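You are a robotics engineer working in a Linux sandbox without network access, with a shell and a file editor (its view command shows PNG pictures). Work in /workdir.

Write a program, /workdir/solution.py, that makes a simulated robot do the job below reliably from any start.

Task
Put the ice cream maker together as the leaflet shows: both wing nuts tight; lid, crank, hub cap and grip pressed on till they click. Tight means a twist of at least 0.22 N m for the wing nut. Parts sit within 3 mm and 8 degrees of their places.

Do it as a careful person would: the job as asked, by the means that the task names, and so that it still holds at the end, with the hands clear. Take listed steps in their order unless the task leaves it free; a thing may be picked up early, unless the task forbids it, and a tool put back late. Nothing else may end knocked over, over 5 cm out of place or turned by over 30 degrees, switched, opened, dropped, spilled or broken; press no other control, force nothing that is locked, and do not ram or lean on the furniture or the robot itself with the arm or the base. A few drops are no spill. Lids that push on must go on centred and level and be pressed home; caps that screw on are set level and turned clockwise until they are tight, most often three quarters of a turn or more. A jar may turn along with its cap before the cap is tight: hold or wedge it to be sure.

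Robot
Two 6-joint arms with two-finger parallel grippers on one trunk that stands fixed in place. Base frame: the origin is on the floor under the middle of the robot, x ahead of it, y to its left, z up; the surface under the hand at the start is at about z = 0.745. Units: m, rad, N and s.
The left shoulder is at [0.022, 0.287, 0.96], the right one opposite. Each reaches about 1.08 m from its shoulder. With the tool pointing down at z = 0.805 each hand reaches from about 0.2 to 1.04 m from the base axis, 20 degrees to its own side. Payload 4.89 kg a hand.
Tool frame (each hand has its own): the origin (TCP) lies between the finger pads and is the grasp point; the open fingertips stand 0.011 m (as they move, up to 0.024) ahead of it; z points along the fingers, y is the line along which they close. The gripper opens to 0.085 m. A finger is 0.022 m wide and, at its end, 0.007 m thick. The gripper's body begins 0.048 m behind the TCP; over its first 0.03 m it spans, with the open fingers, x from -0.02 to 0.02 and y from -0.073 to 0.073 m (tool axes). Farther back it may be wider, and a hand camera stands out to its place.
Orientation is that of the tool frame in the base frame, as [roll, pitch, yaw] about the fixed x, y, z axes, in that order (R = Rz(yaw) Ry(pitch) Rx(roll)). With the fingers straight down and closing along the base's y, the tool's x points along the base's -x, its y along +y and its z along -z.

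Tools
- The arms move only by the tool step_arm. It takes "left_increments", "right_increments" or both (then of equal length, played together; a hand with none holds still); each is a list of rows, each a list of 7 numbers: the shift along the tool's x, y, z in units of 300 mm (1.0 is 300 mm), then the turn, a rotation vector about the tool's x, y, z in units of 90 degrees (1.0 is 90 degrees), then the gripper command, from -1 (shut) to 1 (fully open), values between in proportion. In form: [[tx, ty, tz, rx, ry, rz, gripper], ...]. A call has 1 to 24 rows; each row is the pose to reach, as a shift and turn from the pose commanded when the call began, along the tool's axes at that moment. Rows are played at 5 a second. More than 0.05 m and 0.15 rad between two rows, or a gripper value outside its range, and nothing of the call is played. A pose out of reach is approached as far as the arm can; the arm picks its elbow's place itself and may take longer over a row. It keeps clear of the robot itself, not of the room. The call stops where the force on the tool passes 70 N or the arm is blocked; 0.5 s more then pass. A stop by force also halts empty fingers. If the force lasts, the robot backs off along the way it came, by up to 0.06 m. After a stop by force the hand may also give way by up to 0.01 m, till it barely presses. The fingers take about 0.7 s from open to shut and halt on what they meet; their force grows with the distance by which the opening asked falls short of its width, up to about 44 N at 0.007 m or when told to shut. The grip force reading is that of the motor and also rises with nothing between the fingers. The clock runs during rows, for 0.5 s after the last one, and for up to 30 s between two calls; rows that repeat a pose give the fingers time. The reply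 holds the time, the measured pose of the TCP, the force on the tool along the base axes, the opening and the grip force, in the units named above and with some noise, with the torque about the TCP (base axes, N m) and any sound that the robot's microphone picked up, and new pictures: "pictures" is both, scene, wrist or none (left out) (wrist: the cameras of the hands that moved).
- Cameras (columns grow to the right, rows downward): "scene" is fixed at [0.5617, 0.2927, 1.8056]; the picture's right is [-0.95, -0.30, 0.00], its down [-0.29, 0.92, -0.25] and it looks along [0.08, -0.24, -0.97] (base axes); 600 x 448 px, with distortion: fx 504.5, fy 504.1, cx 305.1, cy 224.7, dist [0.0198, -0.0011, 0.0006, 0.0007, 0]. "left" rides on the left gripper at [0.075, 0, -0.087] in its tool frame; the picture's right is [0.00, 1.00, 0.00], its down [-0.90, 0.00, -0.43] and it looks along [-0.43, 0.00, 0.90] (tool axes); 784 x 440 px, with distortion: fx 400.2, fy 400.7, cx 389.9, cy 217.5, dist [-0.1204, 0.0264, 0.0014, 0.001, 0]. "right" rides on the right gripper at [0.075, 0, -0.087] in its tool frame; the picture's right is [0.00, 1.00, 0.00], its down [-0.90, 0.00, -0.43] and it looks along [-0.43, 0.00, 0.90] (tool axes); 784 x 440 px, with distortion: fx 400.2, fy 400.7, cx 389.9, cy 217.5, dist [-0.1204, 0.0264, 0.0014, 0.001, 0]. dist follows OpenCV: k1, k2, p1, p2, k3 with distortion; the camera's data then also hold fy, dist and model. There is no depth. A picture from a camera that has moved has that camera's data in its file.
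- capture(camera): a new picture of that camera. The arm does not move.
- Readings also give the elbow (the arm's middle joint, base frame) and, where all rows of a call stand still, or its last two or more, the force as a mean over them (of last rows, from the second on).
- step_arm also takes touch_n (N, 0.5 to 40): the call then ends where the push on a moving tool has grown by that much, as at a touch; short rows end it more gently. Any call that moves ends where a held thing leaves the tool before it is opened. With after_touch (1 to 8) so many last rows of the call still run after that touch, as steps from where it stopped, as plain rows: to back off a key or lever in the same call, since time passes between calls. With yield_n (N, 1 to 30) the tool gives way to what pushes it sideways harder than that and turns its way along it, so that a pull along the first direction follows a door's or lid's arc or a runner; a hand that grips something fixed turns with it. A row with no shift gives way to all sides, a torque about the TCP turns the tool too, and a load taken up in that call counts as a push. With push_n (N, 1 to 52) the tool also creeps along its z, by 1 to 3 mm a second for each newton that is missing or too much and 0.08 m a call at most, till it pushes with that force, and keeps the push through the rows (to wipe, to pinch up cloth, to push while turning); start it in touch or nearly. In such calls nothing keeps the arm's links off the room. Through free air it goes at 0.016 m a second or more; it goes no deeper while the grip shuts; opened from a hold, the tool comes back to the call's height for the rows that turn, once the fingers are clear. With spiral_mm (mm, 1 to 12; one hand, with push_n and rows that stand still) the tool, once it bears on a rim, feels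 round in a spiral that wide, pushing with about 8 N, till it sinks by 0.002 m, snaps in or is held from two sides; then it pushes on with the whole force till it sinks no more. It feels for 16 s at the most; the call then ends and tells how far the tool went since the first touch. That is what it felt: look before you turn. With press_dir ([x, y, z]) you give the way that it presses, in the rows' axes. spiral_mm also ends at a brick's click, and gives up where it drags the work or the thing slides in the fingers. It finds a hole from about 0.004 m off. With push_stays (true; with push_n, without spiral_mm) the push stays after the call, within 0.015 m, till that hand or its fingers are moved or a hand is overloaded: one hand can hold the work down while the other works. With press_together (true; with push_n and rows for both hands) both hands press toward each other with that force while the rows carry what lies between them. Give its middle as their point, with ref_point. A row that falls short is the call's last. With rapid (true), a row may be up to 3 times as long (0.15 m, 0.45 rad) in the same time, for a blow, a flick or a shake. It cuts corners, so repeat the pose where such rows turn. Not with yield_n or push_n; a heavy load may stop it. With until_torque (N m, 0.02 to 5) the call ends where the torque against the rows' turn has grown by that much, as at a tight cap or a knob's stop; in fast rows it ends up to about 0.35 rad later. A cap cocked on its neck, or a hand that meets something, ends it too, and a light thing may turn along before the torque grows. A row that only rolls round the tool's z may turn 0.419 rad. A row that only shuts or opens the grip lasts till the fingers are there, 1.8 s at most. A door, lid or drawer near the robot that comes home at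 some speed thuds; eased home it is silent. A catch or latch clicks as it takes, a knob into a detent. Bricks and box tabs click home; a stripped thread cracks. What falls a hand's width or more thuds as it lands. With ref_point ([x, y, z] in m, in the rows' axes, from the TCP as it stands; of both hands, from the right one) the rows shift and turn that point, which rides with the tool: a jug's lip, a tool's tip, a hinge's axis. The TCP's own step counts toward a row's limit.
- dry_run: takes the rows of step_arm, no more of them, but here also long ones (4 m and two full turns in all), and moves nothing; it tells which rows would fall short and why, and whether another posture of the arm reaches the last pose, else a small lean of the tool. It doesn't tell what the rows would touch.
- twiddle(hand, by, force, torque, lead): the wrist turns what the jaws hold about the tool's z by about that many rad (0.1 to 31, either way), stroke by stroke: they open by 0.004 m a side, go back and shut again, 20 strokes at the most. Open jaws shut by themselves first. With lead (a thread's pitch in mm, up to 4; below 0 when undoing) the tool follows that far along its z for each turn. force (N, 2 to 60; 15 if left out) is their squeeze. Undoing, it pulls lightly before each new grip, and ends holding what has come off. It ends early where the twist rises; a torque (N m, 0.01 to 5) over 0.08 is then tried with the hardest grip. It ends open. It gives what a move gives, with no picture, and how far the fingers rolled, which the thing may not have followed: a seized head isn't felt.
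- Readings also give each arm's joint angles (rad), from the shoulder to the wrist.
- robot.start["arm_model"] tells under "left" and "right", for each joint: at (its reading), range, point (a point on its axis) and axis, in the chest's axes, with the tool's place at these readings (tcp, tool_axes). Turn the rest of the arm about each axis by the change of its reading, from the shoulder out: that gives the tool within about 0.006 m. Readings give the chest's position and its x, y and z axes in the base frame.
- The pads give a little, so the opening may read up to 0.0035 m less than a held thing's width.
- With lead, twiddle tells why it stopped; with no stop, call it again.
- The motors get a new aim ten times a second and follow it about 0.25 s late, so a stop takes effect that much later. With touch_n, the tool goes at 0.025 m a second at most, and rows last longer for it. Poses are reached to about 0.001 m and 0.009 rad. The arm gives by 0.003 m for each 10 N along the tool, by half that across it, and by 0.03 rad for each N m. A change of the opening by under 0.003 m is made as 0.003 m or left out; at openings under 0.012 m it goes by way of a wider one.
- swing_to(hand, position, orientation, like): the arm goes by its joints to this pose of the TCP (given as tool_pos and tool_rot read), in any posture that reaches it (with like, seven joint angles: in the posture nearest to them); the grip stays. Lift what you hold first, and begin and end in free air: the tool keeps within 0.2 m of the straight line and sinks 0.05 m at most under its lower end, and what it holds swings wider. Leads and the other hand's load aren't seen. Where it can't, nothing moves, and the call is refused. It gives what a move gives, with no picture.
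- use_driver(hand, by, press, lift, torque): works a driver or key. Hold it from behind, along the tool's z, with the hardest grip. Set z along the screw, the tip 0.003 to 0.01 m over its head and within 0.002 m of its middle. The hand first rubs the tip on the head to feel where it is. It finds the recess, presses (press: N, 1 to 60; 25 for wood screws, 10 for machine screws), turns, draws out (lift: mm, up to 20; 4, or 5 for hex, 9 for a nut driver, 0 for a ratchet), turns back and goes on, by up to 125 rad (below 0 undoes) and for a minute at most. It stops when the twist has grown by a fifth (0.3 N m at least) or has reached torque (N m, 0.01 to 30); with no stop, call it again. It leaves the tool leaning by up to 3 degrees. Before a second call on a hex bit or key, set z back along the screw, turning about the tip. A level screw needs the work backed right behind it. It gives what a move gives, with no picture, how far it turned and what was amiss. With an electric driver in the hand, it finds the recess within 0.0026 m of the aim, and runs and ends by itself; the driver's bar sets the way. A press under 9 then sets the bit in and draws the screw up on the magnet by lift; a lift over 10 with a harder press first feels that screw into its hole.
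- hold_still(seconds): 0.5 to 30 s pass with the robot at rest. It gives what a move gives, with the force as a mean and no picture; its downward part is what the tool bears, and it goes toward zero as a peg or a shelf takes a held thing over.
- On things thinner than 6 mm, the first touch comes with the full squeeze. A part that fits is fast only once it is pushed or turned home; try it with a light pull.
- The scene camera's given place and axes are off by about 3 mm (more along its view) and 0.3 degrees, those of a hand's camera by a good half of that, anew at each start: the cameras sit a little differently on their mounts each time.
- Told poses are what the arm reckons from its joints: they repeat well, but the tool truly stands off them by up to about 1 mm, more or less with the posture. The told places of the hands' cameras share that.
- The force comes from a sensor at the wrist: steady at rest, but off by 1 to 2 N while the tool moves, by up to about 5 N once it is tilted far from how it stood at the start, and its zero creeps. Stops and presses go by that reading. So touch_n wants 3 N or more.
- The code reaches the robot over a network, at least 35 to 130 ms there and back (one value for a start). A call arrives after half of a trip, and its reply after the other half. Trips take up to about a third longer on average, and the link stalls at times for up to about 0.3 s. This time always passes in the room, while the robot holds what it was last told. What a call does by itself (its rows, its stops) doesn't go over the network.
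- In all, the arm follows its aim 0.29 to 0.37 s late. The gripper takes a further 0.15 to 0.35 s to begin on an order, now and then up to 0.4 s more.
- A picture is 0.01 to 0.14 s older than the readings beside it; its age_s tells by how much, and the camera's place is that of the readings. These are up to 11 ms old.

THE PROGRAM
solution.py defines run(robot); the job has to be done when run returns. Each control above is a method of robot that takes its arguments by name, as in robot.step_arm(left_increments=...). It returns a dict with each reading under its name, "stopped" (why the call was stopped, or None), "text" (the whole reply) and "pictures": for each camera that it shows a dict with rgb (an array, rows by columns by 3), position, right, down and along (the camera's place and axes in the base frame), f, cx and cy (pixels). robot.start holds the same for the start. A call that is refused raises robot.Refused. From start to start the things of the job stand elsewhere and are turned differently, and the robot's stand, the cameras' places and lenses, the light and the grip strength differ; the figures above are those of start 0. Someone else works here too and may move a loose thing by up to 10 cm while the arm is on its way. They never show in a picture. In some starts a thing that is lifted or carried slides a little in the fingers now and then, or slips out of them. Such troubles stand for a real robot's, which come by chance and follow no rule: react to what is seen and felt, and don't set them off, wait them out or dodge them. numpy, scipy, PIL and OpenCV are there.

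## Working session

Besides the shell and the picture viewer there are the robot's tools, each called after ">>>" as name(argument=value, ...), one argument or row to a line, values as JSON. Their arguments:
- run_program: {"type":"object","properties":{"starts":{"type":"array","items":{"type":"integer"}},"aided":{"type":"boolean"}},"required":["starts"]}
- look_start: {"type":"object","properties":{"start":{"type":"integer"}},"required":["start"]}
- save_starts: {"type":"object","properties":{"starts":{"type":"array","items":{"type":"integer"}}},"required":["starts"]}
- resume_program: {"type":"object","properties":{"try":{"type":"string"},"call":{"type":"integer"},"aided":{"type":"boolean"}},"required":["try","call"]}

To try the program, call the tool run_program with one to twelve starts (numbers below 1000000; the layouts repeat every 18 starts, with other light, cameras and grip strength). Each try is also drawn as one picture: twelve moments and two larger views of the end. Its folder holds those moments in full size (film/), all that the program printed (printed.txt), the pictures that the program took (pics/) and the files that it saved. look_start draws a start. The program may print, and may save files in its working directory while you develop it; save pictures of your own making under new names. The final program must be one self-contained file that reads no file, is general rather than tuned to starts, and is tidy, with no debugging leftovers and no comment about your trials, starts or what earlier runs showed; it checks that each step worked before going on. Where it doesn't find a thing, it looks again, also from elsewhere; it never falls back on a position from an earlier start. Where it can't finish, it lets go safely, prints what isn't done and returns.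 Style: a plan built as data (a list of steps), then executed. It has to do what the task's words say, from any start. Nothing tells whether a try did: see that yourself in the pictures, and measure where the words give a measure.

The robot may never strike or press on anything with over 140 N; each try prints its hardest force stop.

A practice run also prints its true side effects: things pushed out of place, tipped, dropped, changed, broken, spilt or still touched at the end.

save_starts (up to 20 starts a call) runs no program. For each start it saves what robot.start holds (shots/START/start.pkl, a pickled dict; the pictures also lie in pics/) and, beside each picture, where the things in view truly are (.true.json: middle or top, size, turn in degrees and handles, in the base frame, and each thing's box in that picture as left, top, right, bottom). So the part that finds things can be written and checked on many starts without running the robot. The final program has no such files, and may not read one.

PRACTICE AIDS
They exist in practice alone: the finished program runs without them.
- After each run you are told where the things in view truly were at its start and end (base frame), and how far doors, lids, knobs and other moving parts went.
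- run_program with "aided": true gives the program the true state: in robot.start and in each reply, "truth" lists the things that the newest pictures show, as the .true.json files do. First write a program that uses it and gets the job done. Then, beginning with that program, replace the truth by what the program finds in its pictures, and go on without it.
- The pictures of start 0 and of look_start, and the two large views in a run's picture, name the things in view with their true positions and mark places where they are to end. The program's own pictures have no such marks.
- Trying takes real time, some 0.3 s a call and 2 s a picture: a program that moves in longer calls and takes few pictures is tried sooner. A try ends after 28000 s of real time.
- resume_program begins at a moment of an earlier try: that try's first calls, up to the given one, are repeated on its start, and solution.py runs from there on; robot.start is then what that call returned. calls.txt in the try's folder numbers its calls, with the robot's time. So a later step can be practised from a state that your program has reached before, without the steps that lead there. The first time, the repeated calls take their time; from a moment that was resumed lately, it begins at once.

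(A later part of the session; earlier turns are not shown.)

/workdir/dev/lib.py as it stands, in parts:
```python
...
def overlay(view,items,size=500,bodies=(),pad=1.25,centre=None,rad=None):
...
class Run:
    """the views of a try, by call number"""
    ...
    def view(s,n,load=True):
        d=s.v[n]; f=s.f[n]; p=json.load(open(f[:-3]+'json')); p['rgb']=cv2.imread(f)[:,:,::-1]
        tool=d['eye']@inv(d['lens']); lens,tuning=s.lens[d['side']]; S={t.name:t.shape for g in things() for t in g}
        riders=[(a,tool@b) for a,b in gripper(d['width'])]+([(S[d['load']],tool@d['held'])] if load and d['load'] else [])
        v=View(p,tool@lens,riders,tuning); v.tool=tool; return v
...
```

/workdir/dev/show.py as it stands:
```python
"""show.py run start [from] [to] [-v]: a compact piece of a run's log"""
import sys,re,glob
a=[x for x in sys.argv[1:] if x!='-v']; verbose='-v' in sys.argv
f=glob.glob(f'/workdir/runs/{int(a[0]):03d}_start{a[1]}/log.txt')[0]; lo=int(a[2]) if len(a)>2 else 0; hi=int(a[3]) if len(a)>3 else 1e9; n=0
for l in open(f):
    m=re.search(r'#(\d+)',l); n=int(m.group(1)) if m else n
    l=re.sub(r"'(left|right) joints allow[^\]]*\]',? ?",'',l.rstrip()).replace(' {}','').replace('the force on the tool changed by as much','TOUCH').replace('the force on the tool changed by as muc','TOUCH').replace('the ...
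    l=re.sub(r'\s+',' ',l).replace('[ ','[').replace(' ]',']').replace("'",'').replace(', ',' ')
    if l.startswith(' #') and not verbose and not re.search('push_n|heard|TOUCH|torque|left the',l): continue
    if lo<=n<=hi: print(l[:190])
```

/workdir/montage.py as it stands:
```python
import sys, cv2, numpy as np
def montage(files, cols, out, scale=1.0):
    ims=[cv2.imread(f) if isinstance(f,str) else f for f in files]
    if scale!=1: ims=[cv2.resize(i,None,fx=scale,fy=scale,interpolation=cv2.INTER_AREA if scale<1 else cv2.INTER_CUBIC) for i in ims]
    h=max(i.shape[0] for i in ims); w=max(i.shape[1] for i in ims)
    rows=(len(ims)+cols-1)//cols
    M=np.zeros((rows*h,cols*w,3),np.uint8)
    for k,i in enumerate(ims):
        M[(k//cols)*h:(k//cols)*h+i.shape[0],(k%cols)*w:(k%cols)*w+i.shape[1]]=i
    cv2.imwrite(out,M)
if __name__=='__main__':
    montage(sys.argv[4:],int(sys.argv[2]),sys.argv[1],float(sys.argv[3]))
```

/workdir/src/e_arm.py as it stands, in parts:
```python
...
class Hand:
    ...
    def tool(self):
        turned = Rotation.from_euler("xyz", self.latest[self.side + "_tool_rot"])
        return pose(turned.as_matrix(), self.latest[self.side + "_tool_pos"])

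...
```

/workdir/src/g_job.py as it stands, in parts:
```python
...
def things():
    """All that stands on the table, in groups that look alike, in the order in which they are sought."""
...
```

```bash
cd /workdir && python dev/show.py 18 59 482 551 -v | cut -c1-125 | awk 'NR<12 || NR%5==0 || NR>62'; echo; python dev/show.py 18 57 -v | grep -B14 -m1 "True$" | cut -c1-130
```

```text
 #482 t=869.3 r n=17 p=[603.5 111.8 933.1] F=[-2.0 1.8 0.0] Mz=-0.01 w=4.0 {until_torque: 0.1}
 stroke #482 pace=4 z=896.2 M=-0.01 F=[-2. 1.8 0.] False
 #483 t=870.8 r n=1 p=[604.8 110.8 934.1] F=[0.1 1.6 0.3] Mz=0.0 w=56.0
 #486 t=876.2 r n=1 p=[603. 112. 932.7] F=[-3.9 2.6 0.5] Mz=-0.03 w=4.0
 #487 t=878.7 r n=17 p=[603. 111.6 932.3] F=[-1.1 0.7 0.0] Mz=-0.09 w=4.0 {until_torque: 0.1} the torque grew by the amount a
 #488 t=879.7 r n=21 p=[603. 111.6 932.3] F=[0.3 0.9 0.5] Mz=-0.11 w=4.0 {until_torque: 0.1} the torque grew by the amount as
 #489 t=880.7 r n=21 p=[603. 111.5 932.3] F=[1.2 1.9 0.0] Mz=-0.13 w=4.0 {until_torque: 0.1} the torque grew by the amount as
 #490 t=881.6 r n=20 p=[603. 111.5 932.3] F=[0.6 1.8 -0.2] Mz=-0.14 w=4.0 {until_torque: 0.1} the torque grew by the amount a
 #491 t=882.5 r n=20 p=[603. 111.5 932.3] F=[1.5 2.0 0.3] Mz=-0.16 w=4.0 {until_torque: 0.1} the torque grew by the amount as
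 #492 t=883.5 r n=20 p=[603.1 111.5 932.3] F=[1.5 1.9 0.0] Mz=-0.17 w=4.0 {until_torque: 0.1} the torque grew by the amount a
 #493 t=884.4 r n=20 p=[603.1 111.5 932.3] F=[-0.3 1.3 1.2] Mz=-0.19 w=4.0 {until_torque: 0.1} the torque grew by the amount 
 #497 t=888.1 r n=20 p=[603.1 111.3 932.2] F=[-0.1 1.3 1.3] Mz=-0.29 w=4.0 {until_torque: 0.1} the torque grew by the amount 
 #502 t=892.9 r n=19 p=[603.1 111.1 932.2] F=[0.4 1.4 1.1] Mz=-0.36 w=4.0 {until_torque: 0.1} the torque grew by the amount a
 #507 t=897.7 r n=18 p=[603.6 111. 932.1] F=[2.3 2.4 0.1] Mz=-0.31 w=4.0 {until_torque: 0.1} the torque grew by the amount as
 #512 t=902.3 r n=17 p=[605.4 112. 932.] F=[2.9 2.7 -0.2] Mz=-0.15 w=4.0 {until_torque: 0.1} the torque grew by the amount as
 #517 t=906.8 r n=17 p=[607.4 113.3 931.9] F=[2.4 1.9 0.6] Mz=-0.15 w=4.0 {until_torque: 0.1} the torque grew by the amount a
 #522 t=911.3 r n=17 p=[609. 113.9 932.] F=[2.7 2.5 0.1] Mz=-0.06 w=4.0 {until_torque: 0.1} the torque grew by the amount ask
 #527 t=915.9 r n=16 p=[611.2 114.5 932.1] F=[3.3 1.9 -0.1] Mz=-0.11 w=4.0 {until_torque: 0.1} the torque grew by the amount 
 #532 t=920.5 r n=16 p=[613.1 115. 932.1] F=[2.1 2.2 -0.1] Mz=-0.12 w=4.0 {until_torque: 0.1} the torque grew by the amount a
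 #537 t=925.0 r n=15 p=[614.9 115.3 932.1] F=[3.2 2.3 0.7] Mz=-0.07 w=4.0 {until_torque: 0.1} the torque grew by the amount a
 #542 t=929.5 r n=15 p=[617.2 115.4 932.1] F=[3.2 2.1 -0.1] Mz=-0.15 w=4.0 {until_torque: 0.1} the torque grew by the amount 
 #545 t=932.3 r n=15 p=[618.9 115.5 932.2] F=[2.1 1.4 0.2] Mz=-0.13 w=4.0 {until_torque: 0.1} the torque grew by the amount a
 #546 t=933.2 r n=15 p=[619.1 115.2 932.] F=[2.8 1.5 0.0] Mz=-0.28 w=4.0 {until_torque: 0.1} the torque grew by the amount as
 stroke #546 pace=4 z=895.1 M=-0.29 F=[2.8 1.5 0.] False
 #547 t=934.7 r n=1 p=[618.8 115.3 931.9] F=[0.5 1.8 -0.1] Mz=-0.02 w=56.8
 #550 t=940.1 r n=1 p=[603.3 112.5 933.6] F=[-0.3 5.1 0.7] Mz=0.18 w=4.4
 stroke #551 pace=4 z=896.7 M=0.39 F=[-1.3 4.9 0.1] True
 finished #551 h=0.5 sounds=

 #375 t=662.6 r n=15 p=[686.3 -132.4 933.4] F=[0.7 0.8 -0.6] Mz=0.01 w=4.0 {until_torque: 0.1} the torque grew by the amount asked
 #376 t=663.4 r n=15 p=[686.3 -132.4 933.4] F=[0.1 0.3 -1.2] Mz=-0.04 w=4.0 {until_torque: 0.1} the torque grew by the amount aske
 #377 t=664.3 r n=15 p=[686.3 -132.4 933.4] F=[0.3 0.9 -0.9] Mz=-0.02 w=4.0 {until_torque: 0.1} the torque grew by the amount aske
 #378 t=665.1 r n=15 p=[686.3 -132.4 933.4] F=[0.7 0.4 -1.5] Mz=-0.03 w=4.0 {until_torque: 0.1} the torque grew by the amount aske
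 stroke #378 pace=4 z=896.5 M=-0.04 F=[0.7 0.4 -1.5] False
 #379 t=666.7 r n=1 p=[686.3 -132.4 933.4] F=[0.1 0.3 -1.2] Mz=0.0 w=56.0
 #383 t=673.4 r n=1 p=[689.9 -143. 932.4] F=[2.4 3.6 -0.9] Mz=-0.08 w=4.0
 #384 t=674.4 r n=19 p=[689.9 -141.5 932.7] F=[1.0 3.5 0.1] Mz=-0.05 w=4.0 {until_torque: 0.1} the torque grew by the amount asked
 #385 t=675.3 r n=19 p=[690.6 -140.2 933.2] F=[2.6 3.8 -1.1] Mz=-0.08 w=4.0 {until_torque: 0.1} the torque grew by the amount aske
 #386 t=676.3 r n=19 p=[690. -138.2 933.9] F=[1.2 3.1 -0.1] Mz=-0.11 w=4.0 {until_torque: 0.1} the torque grew by the amount asked
 #387 t=677.3 r n=19 p=[689.9 -137.2 934.2] F=[0.3 1.9 -0.7] Mz=-0.04 w=4.0 {until_torque: 0.1} the torque grew by the amount aske
 #388 t=678.2 r n=19 p=[690. -137.4 934.2] F=[0.3 0.5 -1.3] Mz=0.01 w=4.0 {until_torque: 0.1} the torque grew by the amount asked;
 #389 t=679.1 r n=19 p=[689.9 -137.3 934.2] F=[0.9 -0.3 -0.5] Mz=0.07 w=4.0 {until_torque: 0.1} the torque grew by the amount aske
 #390 t=680.1 r n=19 p=[689.9 -137.2 934.2] F=[0.7 0.4 -1.1] Mz=0.1 w=4.0 {until_torque: 0.1} the torque grew by the amount asked;
 stroke #392 pace=4 z=897.3 M=0.45 F=[-0.2 -0.9 0.8] TrueTraceback (most recent call last):
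  File "/workdir/dev/show.py", line 10, in <module>
    if lo<=n<=hi: print(l[:190])
                  ~~~~~^^^^^^^^^
BrokenPipeError: [Errno 32] Broken pipe
```

```bash
cd /workdir && grep -h "strip" runs/018_*/log.txt | head -30 | cut -c1-100; for s in 64 66 55 71 57; do echo == $s; python dev/show.py 18 $s | grep -E "PRINT|felt|SLID|survey|crack|passed|finished" | grep -v "sounds=$" | sed -E 's/tub=.*//' | cut -c1-130 | uniq | head -16; done
```

```text
== 64
survey #26 t=30.5 tub:2 bridge:3 crank:3 dasher:2 lid:2 can:1 bushing:3 cap:2 grip:1 nut:2 nut:2 
 finished #129 h=-0.9 sounds=snap
 felt #238 [0. -0. -0.]
PRINT #340 first wing nut: the first wing nut slipped out of the fingers
PRINT #427 first wing nut: the fingers didnt close on the first wing nut as they should
PRINT #438 first wing nut: the left hand didnt get there: stopped in row 13 (left hand): the force on the tool passed its limit at
survey #465 t=797.5 tub:2 crank:2 cap:2 grip:2 nut:2 nut:NONE 
PRINT #489 first wing nut: the first wing nut doesnt meet its stud
PRINT #516 first wing nut: the fingers didnt close on the first wing nut as they should
PRINT #549 first wing nut: the first wing nut doesnt meet its stud
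PRINT #582 first wing nut: the first wing nut doesnt meet its stud
PRINT #615 first wing nut: the first wing nut doesnt meet its stud
survey #656 t=1119.1 tub:2 crank:2 cap:2 grip:2 nut:3 nut:NONE 
PRINT #662 first wing nut: the fingers cant get at the first wing nut
PRINT #665 Not done: first wing nut second wing nut crank hub cap grip
== 66
survey #26 t=32.8 tub:2 bridge:1 crank:1 dasher:1 lid:1 can:1 bushing:1 cap:1 grip:2 nut:3 nut:1 
 finished #127 h=0.1 sounds=snap
 felt #236 [-0. -0. 0.4]
survey #420 t=755.1 tub:1 crank:1 cap:0 grip:1 nut:1 nut:NONE 
survey #456 t=820.5 tub:1 crank:1 cap:1 grip:0 nut:1 
 felt #482 [0. -0. 0.6]
PRINT #639 second wing nut: the second wing nut slipped out of the fingers
PRINT #660 second wing nut: the second wing nut slipped out of the fingers
PRINT #679 second wing nut: the fingers met something on their way to the second wing nut
PRINT #698 second wing nut: the fingers met something on their way to the second wing nut
survey #737 t=1313.9 tub:1 crank:1 cap:1 grip:0 nut:NONE 
survey #763 t=1358.6 tub:2 crank:1 cap:1 grip:1 nut:581 
survey #796 t=1418.0 tub:1 crank:1 cap:1 grip:1 nut:NONE 
survey #822 t=1462.7 tub:1 crank:1 cap:1 grip:0 nut:NONE 
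survey #848 t=1506.9 tub:1 crank:0 cap:1 grip:1 nut:NONE 
survey #874 t=1549.4 tub:1 crank:1 cap:1 grip:0 nut:NONE 
== 55
survey #26 t=31.8 tub:2 bridge:1 crank:1 dasher:2 lid:3 can:1 bushing:2 cap:1 grip:1 nut:2 nut:1 
 gauge #83 share=0.53 [52.7] seen=[95.1] shift [3.1 0.2 1.6] turn [-0.2 0.8 0.1] SLID c=[715.9 149.4 963.1] yaw=-30 tilt=0.8 ERR=[
 finished #133 h=-2.0 sounds=snap
 gauge #200 share=0.82 [82.4] seen=[87.] shift [0. -0. 3.3] turn [-0. 0.2 -0.] SLID c=[718.4 147. 957.1] yaw=-46 tilt=0.2 ERR=[-0.
PRINT #316 bushing: the bushing wont go into its place
PRINT #449 bushing: the bushing wont go into its place
PRINT #595 bushing: the bushing wont go into its place
 gauge #683 share=0.50 [49.7] seen=[61.2] shift [-1.6 0. 2.4] turn [-0. 0.4 0.] SLID c=[802. 99.8 927.9] yaw=-15 tilt=0.4 ERR=[1. 
 felt #688 [-0. -0. -0.7]
survey #862 t=1352.6 tub:0 crank:1 cap:1 grip:0 nut:2 nut:202 
PRINT #879 second wing nut: the left camera cant get a view of it
PRINT #881 second wing nut: the left camera cant get a view of it
PRINT #882 Not done: second wing nut crank hub cap grip
== 71
survey #26 t=30.5 tub:1 bridge:2 crank:1 dasher:1 lid:2 can:1 bushing:1 cap:1 grip:1 nut:2 nut:2 
 finished #135 h=-1.2 sounds=snap
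PRINT #311 bushing: the bushing wont go into its place
 gauge #342 share=0.53 [52.9] seen=[49.] shift [-2.6 -0. 1.2] turn [0. -0.1 0.] SLID c=[771.4 -78.1 931.3] yaw=-163 tilt=0.1 ERR=[
 felt #347 [-0. 0. -1.8]
PRINT #448 first wing nut: the first wing nut slipped out of the fingers
survey #481 t=821.5 tub:1 crank:2 cap:1 grip:1 nut:1 nut:NONE 
 gauge #508 share=0.58 [58.] seen=[59.1] shift [-1.1 0.1 1.8] turn [0. -8.7 0.] SLID c=[678.7 102.7 779.4] yaw=-150 tilt=8.8 ERR=[
PRINT #599 first wing nut: the first wing nut wont stand
PRINT #706 first wing nut: the first wing nut wont stand
PRINT #813 first wing nut: the first wing nut wont stand
PRINT #920 first wing nut: the first wing nut wont stand
PRINT #1027 first wing nut: the first wing nut wont stand
PRINT #1134 first wing nut: the first wing nut wont stand
PRINT #1241 first wing nut: the first wing nut wont stand
PRINT #1348 first wing nut: the first wing nut wont stand
== 57
survey #26 t=30.0 tub:0 bridge:2 crank:2 dasher:1 lid:2 can:2 bushing:2 cap:1 grip:1 nut:1 nut:1 
 finished #129 h=-2.6 sounds=snap
 felt #239 [0. 0. -0.5]
survey #425 t=727.1 tub:0 crank:2 cap:1 grip:2 nut:1 nut:310 
survey #474 t=814.6 tub:1 crank:1 cap:1 grip:1 nut:1 
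 gauge #496 share=0.55 [55.3] seen=[51.] shift [-2.6 -0.1 1.8] turn [-0. -1.1 0.] SLID c=[773. 35.3 929.4] yaw=-164 tilt=1.0 ERR=[
 felt #500 [0. 0. -2.3]
PRINT #665 second wing nut: the second wing nut slipped out of the fingers
survey #698 t=1201.2 tub:1 crank:1 cap:1 grip:1 nut:NONE 
```

```bash
cd /workdir && python dev/show.py 18 59 206 262 -v | sed -E 's/ w=[0-9.]+//; s/seen=\[[^]]*\]//' | grep -vE "^ #[0-9]+ t=[0-9.]+ . n=1 .*Mz=-?[0-9.]+ ?$" | cut -c1-150 | head -40;  python dev/show.py 18 59 346 376 | grep -E "sight|polish|gauge|ledge" | sed -E 's/seen=\[[^]]*\]//' | cut -c1-160
```

```text
 #206 t=386.6 r n=7 p=[696.3 94.2 927.5] F=[0.5 2.0 -1.6] Mz=-0.05 {touch_n: 4}
 ledge #206 23 calls=3 off=[0. 0.] h=18.2
 #207 t=388.1 r n=4 p=[696.8 93.8 914.8] F=[0.7 1.5 -2.2] Mz=-0.01 {touch_n: 4}
 #208 t=390.5 r n=7 p=[696.3 94.3 908.3] F=[1.0 0.6 -2.8] Mz=0.02 {touch_n: 4} TOUCH
 inserted #208 h=-1.0
 finished #208 h=-1.0 sounds=
 tub #215 share=0.55 [56.9 52.7]  moved [0.2 -0.1 -0.3] 0.09
 sight #215 tub share=0.53 [59.9 45.2]  moved [-0.1 0. 0.] c=[696.8 94.3 825.6] yaw=170 tilt=0.0 ERR=[-0.2 -0.7 -0.4] true yaw=170.0 tilt=0
 examine #215 share=0.71 [73.7 68.8]  off [-0.9 -0.1 0.2] c=[696. 94.3 890.2] yaw=170 tilt=1.3 ERR=[-0. -0.7 -0.8] true yaw=170.0 tilt=0
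STEP bushing t=399.3 #215
 polish #222 bushing share=0.62 [46.3 69.2 70.6]  c=[663.3 354.2 764.3] yaw=43 tilt=0.0 ERR=[-0.7 0.2 -0.7] true yaw=-113.0 tilt=0
 tub #228 share=0.58 [54.8 62.8 58.4]  moved [-0.1 0.9 0.1] 0.45
 sight #228 dasher share=0.60 [58.1 57.1 64.6]  moved [-0.1 -0. 0.] c=[696.8 95.5 850.2] yaw=171 tilt=0.0 ERR=[-0.2 0.5 -0.8] true yaw=-9.0 tilt=0
 take #228 left bushing (0 0 16.5) open=54 cost=0.0 lean 0->0 tilt 0->0 [697.1 94.6 884.1]
 #232 t=426.8 l n=10 p=[663. 354.3 799.1] F=[-0.5 0.0 0.7] Mz=0.02 {touch_n: 5}
 #233 t=428.3 l n=4 p=[662.9 354.3 790.1] F=[-0.3 -0.6 0.0] Mz=0.03 {touch_n: 5}
 took #234 share=0.81 [81.2] 
 gauge #237 share=0.80 [80.1]  shift [-0.2 -0. -0.6] turn [-0. 0.2 0.] c=[697.7 95.3 960.4] yaw=-40 tilt=0.1 ERR=[-0.3 0.3 -1.6] true yaw=-124.0 tilt=
 tub #237 share=0.66 [65.9]  moved [0.1 0.3 -0.3] -0.09
 #240 t=440.2 l n=2 p=[696.7 95.2 975.4] F=[-0.5 0.0 0.2] Mz=0.01 {touch_n: 4}
 #241 t=442.3 l n=7 p=[695.8 95.6 966.9] F=[-0.1 0.0 -0.2] Mz=0.01 {touch_n: 4}
 ledge #241 52 calls=2 off=[0. 0.] h=46.4
 #242 t=444.6 l n=8 p=[695. 94.5 935.5] F=[-0.2 0.2 -0.2] Mz=0.03 {touch_n: 4}
 #244 t=447.6 l n=7 p=[695.3 95.8 930.4] F=[-0.6 0.0 1.2] Mz=0.01 {touch_n: 4} TOUCH
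 #245 t=449.3 l n=5 p=[695.4 95.7 930.4] F=[-1.7 0.5 8.4] Mz=0.03 {push_n: 9}
 #247 t=451.5 l n=2 p=[696.9 95.4 935.3] F=[-0.5 0.2 -1.0] Mz=-0.01 {touch_n: 4}
 #248 t=453.4 l n=7 p=[697.1 95. 930.6] F=[-0.8 0.0 1.2] Mz=0.01 {touch_n: 4} TOUCH
 #249 t=455.1 l n=5 p=[697. 95. 930.6] F=[-2.2 0.7 8.5] Mz=0.01 {push_n: 9}
 #251 t=457.3 l n=2 p=[696. 96.4 935.6] F=[-0.3 -0.5 -0.9] Mz=0.02 {touch_n: 4}
 #252 t=459.2 l n=7 p=[696.2 96.2 930.4] F=[-0.6 -0.2 1.0] Mz=0.01 {touch_n: 4} TOUCH
 #253 t=460.9 l n=5 p=[696.2 96.1 930.4] F=[-2.0 0.6 8.3] Mz=0.02 {push_n: 9}
 #255 t=463.1 l n=2 p=[695.9 97. 935.1] F=[-0.1 -0.2 -0.7] Mz=0.02 {touch_n: 4}
 #258 t=467.1 l n=7 p=[695.8 96.7 931.9] F=[-0.4 -0.2 1.1] Mz=0.01 {touch_n: 4} TOUCH
 #259 t=468.8 l n=5 p=[695.8 96.6 931.9] F=[-1.6 0.3 8.8] Mz=0.03 {push_n: 9}
 #261 t=470.9 l n=2 p=[694.9 96.9 934.9] F=[-0.2 0.1 -0.7] Mz=0.01 {touch_n: 4}
 polish #352 bushing share=0.71 [66.6 77.2 70.3]  c=[663.1 354.4 764.2] yaw=17 tilt=0.0 ERR=[-0.9 0.4 -0.8] true yaw=-110.0 tilt=0
 sight #358 dasher share=0.59 [58.2 53.2 63.9]  moved [-0.7 -1.3 0.] c=[696.2 94.2 850.2] yaw=171 tilt=0.0 ERR=[0.2 0.2 -0.8] true yaw=-6.0 tilt=0
 gauge #367 share=0.79 [79.]  shift [-0.2 -0. -0.5] turn [0. 0.1 -0.] c=[696.9 94.1 961.4] yaw=-145 tilt=0.1 ERR=[-0.1 0.1 -1.6] true yaw=-124.0 tilt=1
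 ledge #373 52 calls=4 off=[0. 0.] h=46.6
 ledge #375 12 calls=2 off=[0. 0.] h=6.2
```

```bash
cd /workdir && python dev/show.py 18 64 420 440 -v | sed -E 's/seen=\[[^]]*\]//' | cut -c1-190; grep "#438 " runs/018_start64/log.txt | cut -c1-400
```

```text
 #420 t=735.8 r n=7 p=[654.5 -52.7 933.4] F=[-2.9 1.3 0.7] Mz=-0.11 w=4.6 {until_torque: 0.1} the torque grew by the amount asked; th
 #421 t=736.7 r n=7 p=[654.6 -52.3 933.4] F=[-0.2 3.4 -1.3] Mz=-0.12 w=4.6 {until_torque: 0.1} the torque grew by the amount asked; th
 stroke #421 pace=4 z=896.9 M=-0.46 F=[-0.2 3.4 -1.3] False
 #422 t=738.3 r n=1 p=[654.7 -52.5 933.5] F=[-0.3 1.0 0.0] Mz=0.01 w=56.0
 #426 t=745.1 r n=1 p=[709.1 -64.1 932.4] F=[0.0 3.1 2.2] Mz=-0.02 w=0.0
 #427 t=746.9 r n=1 p=[709.2 -64. 932.8] F=[0.5 1.5 3.2] Mz=-0.03 w=56.7
PRINT #427 first wing nut: the fingers didnt close on the first wing nut as they should
 #429 t=750.0 r n=1 p=[708.4 -64.4 966.4] F=[-0.6 0.4 -0.3] Mz=-0.03 w=84.7
STEP first wing nut t=751.5 #430
 #438 t=765.6 l n=13 p=[604.8 184.4 863.1] F=[-1.2 0.7 0.8] Mz=-0.11 w=85.1 the force on the tool passed its limit {stops so far: 1 the hardest at 182 N}
PRINT #438 first wing nut: the left hand didnt get there: stopped in row 13 (left hand): the force on the tool passed its limit at 182 N (the readings are from after the stop); the commanded
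 #439 t=767.1 l n=4 p=[604.8 184.4 898.5] F=[0.2 0.4 -1.4] Mz=-0.01 w=85.1 {stops so far: 1 the hardest at 182 N}
 #440 t=768.9 l n=5 p=[605.3 184.1 1059.7] F=[0.1 0.4 -1.3] Mz=-0.02 w=85.1 {stops so far: 1 the hardest at 182 N}
STEP first wing nut t=768.9 #440
   #438 t=765.6 l n=13 p=[604.8 184.4 863.1] F=[-1.2, 0.7, 0.8] Mz=-0.11 w=85.1  the force on the tool passed its limit  {'stops so far': '1, the hardest at 182 N'}
PRINT #438 first wing nut: the left hand didn't get there: stopped in row 13 (left hand): the force on the tool passed its limit at 182 N (the readings are from after the stop); the commanded pose is now the measured one
```

```bash
cd /workdir && cat > dev/g1.py <<'EOF'
from lib import *
ims=[]
for st,n in ((57,496),(71,342),(55,683),(55,200),(55,83),(59,406)):
    R=Run(18,st); n=max(m for m in R.v if m<=n); d=R.v[n]; v=R.view(n,load=False); S={t.name:t.shape for g in things() for t in g}[d['load']]
    at=v.tool@d['held']
    ims.append(overlay(v,[(S,at)],size=420,centre=(v.tool@[0,0,0.025,1])[:3],rad=0.028))
cv2.imwrite('v/a.png',np.vstack([np.hstack(ims[:3]),np.hstack(ims[3:])]))
EOF
python dev/g1.py
```

```text
(no output)
```

View /workdir/v/a.png

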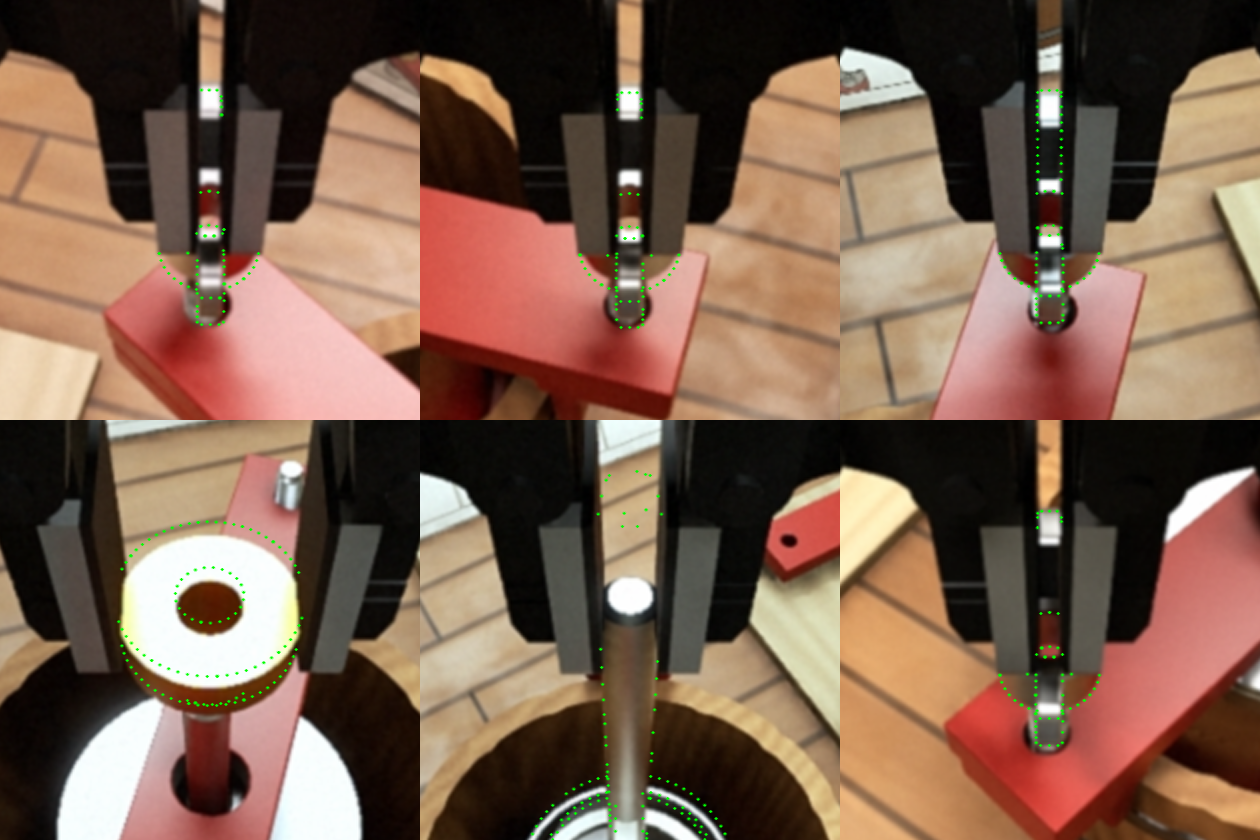

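```bash
cd /workdir && python dev/show.py 18 55 75 100 -v | sed -E 's/seen=\[[^]]*\]//' | cut -c1-175 | head -32; for s in 55 59 71 57 64 66; do python dev/show.py 18 $s | grep -E "gauge" | sed -E 's/\[[0-9.]*\] seen=\[[^]]*\]//; s/ c=.*tilt=[0-9.]+ ERR/ ERR/; s/true.*//; s/turn.*\] (SLID)? ?ERR/\1 ERR/; s/gauge//; s/share=//' | tr '\n' '|' | cut -c1-620; echo; done
```

```text
 #75 t=143.5 l n=1 p=[696.4 51.2 930.7] F=[0.3 0.1 -0.1] Mz=-0.01 w=33.8
 #78 t=149.8 l n=10 p=[885.2 374.1 927.8] F=[0.1 -0.1 0.3] Mz=0.01 w=33.8 {touch_n: 5}
 #79 t=151.3 l n=4 p=[885.8 374.2 919.4] F=[0.2 0.2 0.1] Mz=0.02 w=33.8 {touch_n: 5}
 #80 t=152.8 l n=1 p=[885.8 374.2 919.2] F=[-0.1 0.0 0.1] Mz=0.02 w=9.9
 took #80 share=0.68 [68.4]  w=9.9
 gauge #83 share=0.53 [52.7]  shift [3.1 0.2 1.6] turn [-0.2 0.8 0.1] SLID c=[715.9 149.4 963.1] yaw=-30 tilt=0.8 ERR=[-3.1 1.4 21.1] true yaw=149.0 tilt=1
 tub #83 share=0.68 [68.2]  moved [-0. -0.1 -0.5] -0.52
 #85 t=162.6 l n=2 p=[722.2 144.9 1034.6] F=[-0.1 -0.1 -0.5] Mz=0.01 w=9.9 {touch_n: 4}
 #87 t=165.8 l n=7 p=[722.2 144.1 1025.9] F=[0.2 -0.1 0.2] Mz=0.01 w=9.9 {touch_n: 4}
 ledge #87 101 calls=3 off=[0. 0.] h=94.9
 #88 t=169.8 l n=19 p=[721.9 144.9 953.8] F=[0.6 0.1 0.8] Mz=0.02 w=9.9 {touch_n: 4} TOUCH
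 #89 t=171.0 l n=18 p=[721.9 144.9 953.8] F=[0.4 -0.3 1.0] Mz=0.01 w=9.9 {touch_n: 4} TOUCH
 inserted #89 h=22.8
 #90 t=173.3 l n=8 p=[722.2 145.3 953.7] F=[-0.8 1.0 10.4] Mz=-0.01 w=9.9 {push_n: 10}
 #91 t=175.6 l n=8 p=[722.3 145.1 953.6] F=[-1.5 2.4 17.9] Mz=0.01 w=9.9 {push_n: 18}
 finished #91 h=22.6 sounds=
 #92 t=177.3 l n=1 p=[722.3 145.1 953.6] F=[0.1 -0.3 0.2] Mz=0.01 w=21.7
 #94 t=180.5 l n=1 p=[721.5 145.2 979.4] F=[0.3 -0.1 0.3] Mz=0.01 w=85.1
 tub #98 share=0.51 [50.4 52.7]  moved [0. -0. 0.3] 0.15
 sight #98 can share=0.71 [73.2 68.3]  moved [-0.1 1.1 0.] c=[719.6 147.2 813.3] yaw=-60 tilt=0.0 ERR=[-0.4 -0.8 0.3] true yaw=31.0 tilt=0
 examine #98 share=0.53 [52. 53.2]  off [-0.2 0.2 0.] c=[719.6 148.1 850.8] yaw=-32 tilt=0.5 ERR=[-0.4 -0.9 -0.2] true yaw=148.0 tilt=0
STEP lid t=185.6 #98
  #47 0.61  shift [-0.2 0. 0.2]  ERR=[-0.8 0.5 0.2] |  #83 0.53  shift [3.1 0.2 1.6] SLID ERR=[-3.1 1.4 21.1] |  #120 0.52  shift [-0.2 -0. 0.7]  ERR=[-0.7 0.4 -0.5] |  #163 0.70  shift [-0.5 0. -0.4]  ERR=[-0.7 0.5 -0.] |  #200 0.82  shift [0. -0. 3.3] SLID ERR=[-0.6 -0. -0.9] |  #346 0.81  shift [-0.3 -0. -0.6]  ERR=[-0.2 0.2 -1.4] |  #479 0.82  shift [0.2 -0.1 -0.7]  ERR=[0.2 0. -1.3] |  #625 0.80  shift [-0.1 -0.1 -0.8]  ERR=[-0.2 0.4 -1.6] |  #683 0.50  shift [-1.6 0. 2.4] SLID ERR=[1. -0.2 -2.1] |

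  #48 0.57  shift [0.2 0. 0.6]  ERR=[-0.8 0.6 -0.1] |  #130 0.57  shift [0.2 -0.2 0.1]  ERR=[-0.9 -0.6 0.1] |  #164 0.57  shift [0.1 -0. 0.1]  ERR=[0. 0. -1.1] |  #202 0.75  shift [-0.2 -0.1 -0.6]  ERR=[0.6 -0.4 -2.2] |  #237 0.80  shift [-0.2 -0. -0.6]  ERR=[-0.3 0.3 -1.6] |  #367 0.79  shift [-0.2 -0. -0.5]  ERR=[-0.1 0.1 -1.6] |  #405 0.49  shift [-1.1 0. 1.5]  ERR=[0.2 -0.5 -1.4] |

  #48 0.64  shift [-0.3 -0. 0.3]  ERR=[-0.5 0.6 1.] |  #84 0.60  shift [-0.2 -0.1 -0.2]  ERR=[-0.4 0.5 -0.2] |  #127 0.54  shift [-0.7 -0. 0.2]  ERR=[-1. 0.2 -0.8] |  #166 0.81  shift [0.5 -0. -0.5]  ERR=[-0.4 1.6 -1.2] |  #202 0.73  shift [-0.2 -0. -1.4]  ERR=[-0.4 -0. -1.2] |  #342 0.53  shift [-2.6 -0. 1.2] SLID ERR=[1.4 0.9 -1.7] |  #508 0.58  shift [-1.1 0.1 1.8] SLID ERR=[-1.3 0.7 0.4] |  #531 0.67  shift [-0.1 -0. 0.2]  ERR=[0. -0.1 0.1] |  #552 0.66  shift [-0.4 -0. 0.2]  ERR=[-0.1 0.7 -0.1] |  #573 0.67  shift [-0.4 -0.1 0.]  ERR=[0.1 0.4 0.3] |  #594 0.67  shift [-0.6 -0. 0.3]  ERR=[0.1 0.7 0.4] |  #617

  #48 0.62  shift [0.5 0. 0.7]  ERR=[0.4 0.3 0.1] |  #82 0.58  shift [-1.2 -0.1 -0.4]  ERR=[-1.4 0.3 -1.6] |  #117 0.47  shift [-0.2 -0. -0.7]  ERR=[-0.3 -0. -2.] |  #159 0.78  shift [-0.4 -0. 0.1]  ERR=[0.4 0. -0.4] |  #194 0.75  shift [-0.3 -0. -1.1]  ERR=[-0.9 0.2 -1.1] |  #234 0.48  shift [-1.3 0.1 1.]  ERR=[0.1 -0.3 -1.4] |  #496 0.55  shift [-2.6 -0.1 1.8] SLID ERR=[1. 0.3 -2.6] |

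  #48 0.61  shift [0.1 0.1 0.4]  ERR=[-0.2 0.4 0.4] |  #81 0.58  shift [-1.5 -0. 0.6]  ERR=[-0.2 -0.2 -1.2] |  #118 0.58  shift [0. -0. -0.2]  ERR=[-0.5 0.1 -0.4] |  #160 0.73  shift [1.1 -0. -0.1]  ERR=[1. 0.3 -2.1] |  #195 0.79  shift [0.6 0. -0.1]  ERR=[-0.1 0. 0.6] |  #234 0.53  shift [-1.2 -0. 0.1]  ERR=[-1.7 -0.9 -0.6] |  #486 0.47  shift [-1.5 -0.1 0.6]  ERR=[-0.9 -0.6 -1.6] |  #546 0.53  shift [-0.4 -0.1 -1.]  ERR=[-1.2 -0.4 -1.4] |  #579 0.56  shift [-0.5 -0.1 -0.7]  ERR=[-1.3 0.2 -1.3] |  #612 0.54  shift [-1.3 -0.1 1.1]  ERR=[-0.9 -0.4 -0.5] |

  #48 0.60  shift [-0. -0.1 -0.3]  ERR=[-0.7 0.6 -1.] |  #81 0.54  shift [0.1 -0.1 -1.]  ERR=[-0.5 0.3 -2.2] |  #117 0.51  shift [-0.1 -0.1 0.4]  ERR=[-0.5 0.9 -0.2] |  #157 0.84  shift [-0.9 -0. -1.]  ERR=[0.8 -0.6 -0.9] |  #193 0.69  shift [0.2 -0. 0.8]  ERR=[-0.4 0.6 0.1] |  #231 0.51  shift [-0.6 -0. 0.1]  ERR=[-0.4 -0.6 0.1] |  #477 0.46  shift [0.1 -0.1 0.5]  ERR=[0.4 -0.1 0.9] |
```

```bash
cd /workdir && for s in 57 64 66 71 55; do echo "== $s"; grep "torque grew" runs/018_start$s/log.txt | head -30 | sed -E 's/.*n=([0-9]+) p=\[ *([-0-9.]+) +([-0-9.]+).*Mz=([-0-9.]+).*/\1:\4/' | tr '\n' ' '; echo; done; grep -m1 "torque grew" runs/018_start57/log.txt | cut -c1-300; python dev/show.py 18 57 | grep -E "stroke|inserted" | sed -E 's/F=.*//' | sed -n 6,20p | tr '\n' '|'
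```

```text
== 57
17:-0.1 21:-0.12 21:-0.12 20:-0.15 20:-0.15 20:-0.18 20:-0.19 20:-0.21 20:-0.23 20:-0.26 20:-0.29 19:-0.29 19:-0.33 19:-0.38 19:-0.4 19:-0.36 18:-0.48 18:-0.47 18:-0.52 18:-0.27 18:-0.15 18:-0.2 17:-0.27 17:-0.14 17:-0.13 17:-0.2 17:-0.2 17:-0.11 17:-0.26 17:-0.2 
== 64
17:-0.11 21:-0.09 20:-0.06 20:-0.03 20:0.0 20:0.04 20:0.05 19:0.06 19:0.09 17:0.18 18:0.17 18:0.18 18:0.17 18:0.17 17:0.19 17:0.18 17:0.18 16:0.18 16:0.19 16:0.18 16:0.21 15:0.19 15:0.2 14:0.21 14:0.19 14:0.2 14:0.21 13:0.19 13:0.19 13:0.19 
== 66
17:-0.11 20:-0.13 20:-0.15 20:-0.17 20:-0.17 20:-0.22 20:-0.22 19:-0.22 19:-0.28 19:-0.28 19:-0.32 19:-0.34 19:-0.39 18:-0.44 18:-0.33 18:-0.46 18:-0.22 18:-0.35 17:-0.22 17:-0.18 17:-0.17 17:-0.05 17:-0.28 17:-0.2 17:-0.23 17:-0.19 17:-0.24 17:-0.16 16:-0.11 16:-0.15 
== 71
17:0.06 20:0.0 20:0.04 19:0.07 19:0.08 19:0.11 
== 55
17:-0.09 20:-0.13 20:-0.12 20:-0.15 20:-0.16 19:-0.18 19:-0.2 19:-0.21 19:-0.24 19:-0.24 19:-0.23 19:-0.25 18:-0.27 18:-0.38 18:-0.35 18:-0.39 18:-0.32 17:-0.2 17:-0.18 17:-0.07 17:-0.04 17:-0.04 17:-0.05 17:-0.01 17:-0.03 17:-0.03 17:-0.02 17:-0.07 17:-0.01 17:-0.03 
   #319 t=610.5 r n=17 p=[ 689.9 -146.4  933. ] F=[-0.7, -0.6, -0.1] Mz=-0.1 w=4.0 {'until_torque': 0.1} the torque grew by the amount asked; th 
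 inserted #242 h=7.3| stroke #252 pace=8 z=902.5 M=0.02 | stroke #258 pace=8 z=901.4 M=0.05 | stroke #263 pace=22 z=900.6 M=0.07 | stroke #268 pace=22 z=900.0 M=0.04 | stroke #274 pace=22 z=899.5 M=0.04 | stroke #280 pace=22 z=898.6 M=0.04 | stroke #288 pace=4 z=898.3 M=0.04 | stroke #294 pace=4 z=898.3 M=0.05 | stroke #301 pace=4 z=897.0 M=0.04 | stroke #308 pace=4 z=896.5 M=0.04 | stroke #314 pace=4 z=896.5 M=0.01 | stroke #378 pace=4 z=896.5 M=-0.04 | stroke #392 pace=4 z=897.3 M=0.45 | inserted #503 h=7.4|
```

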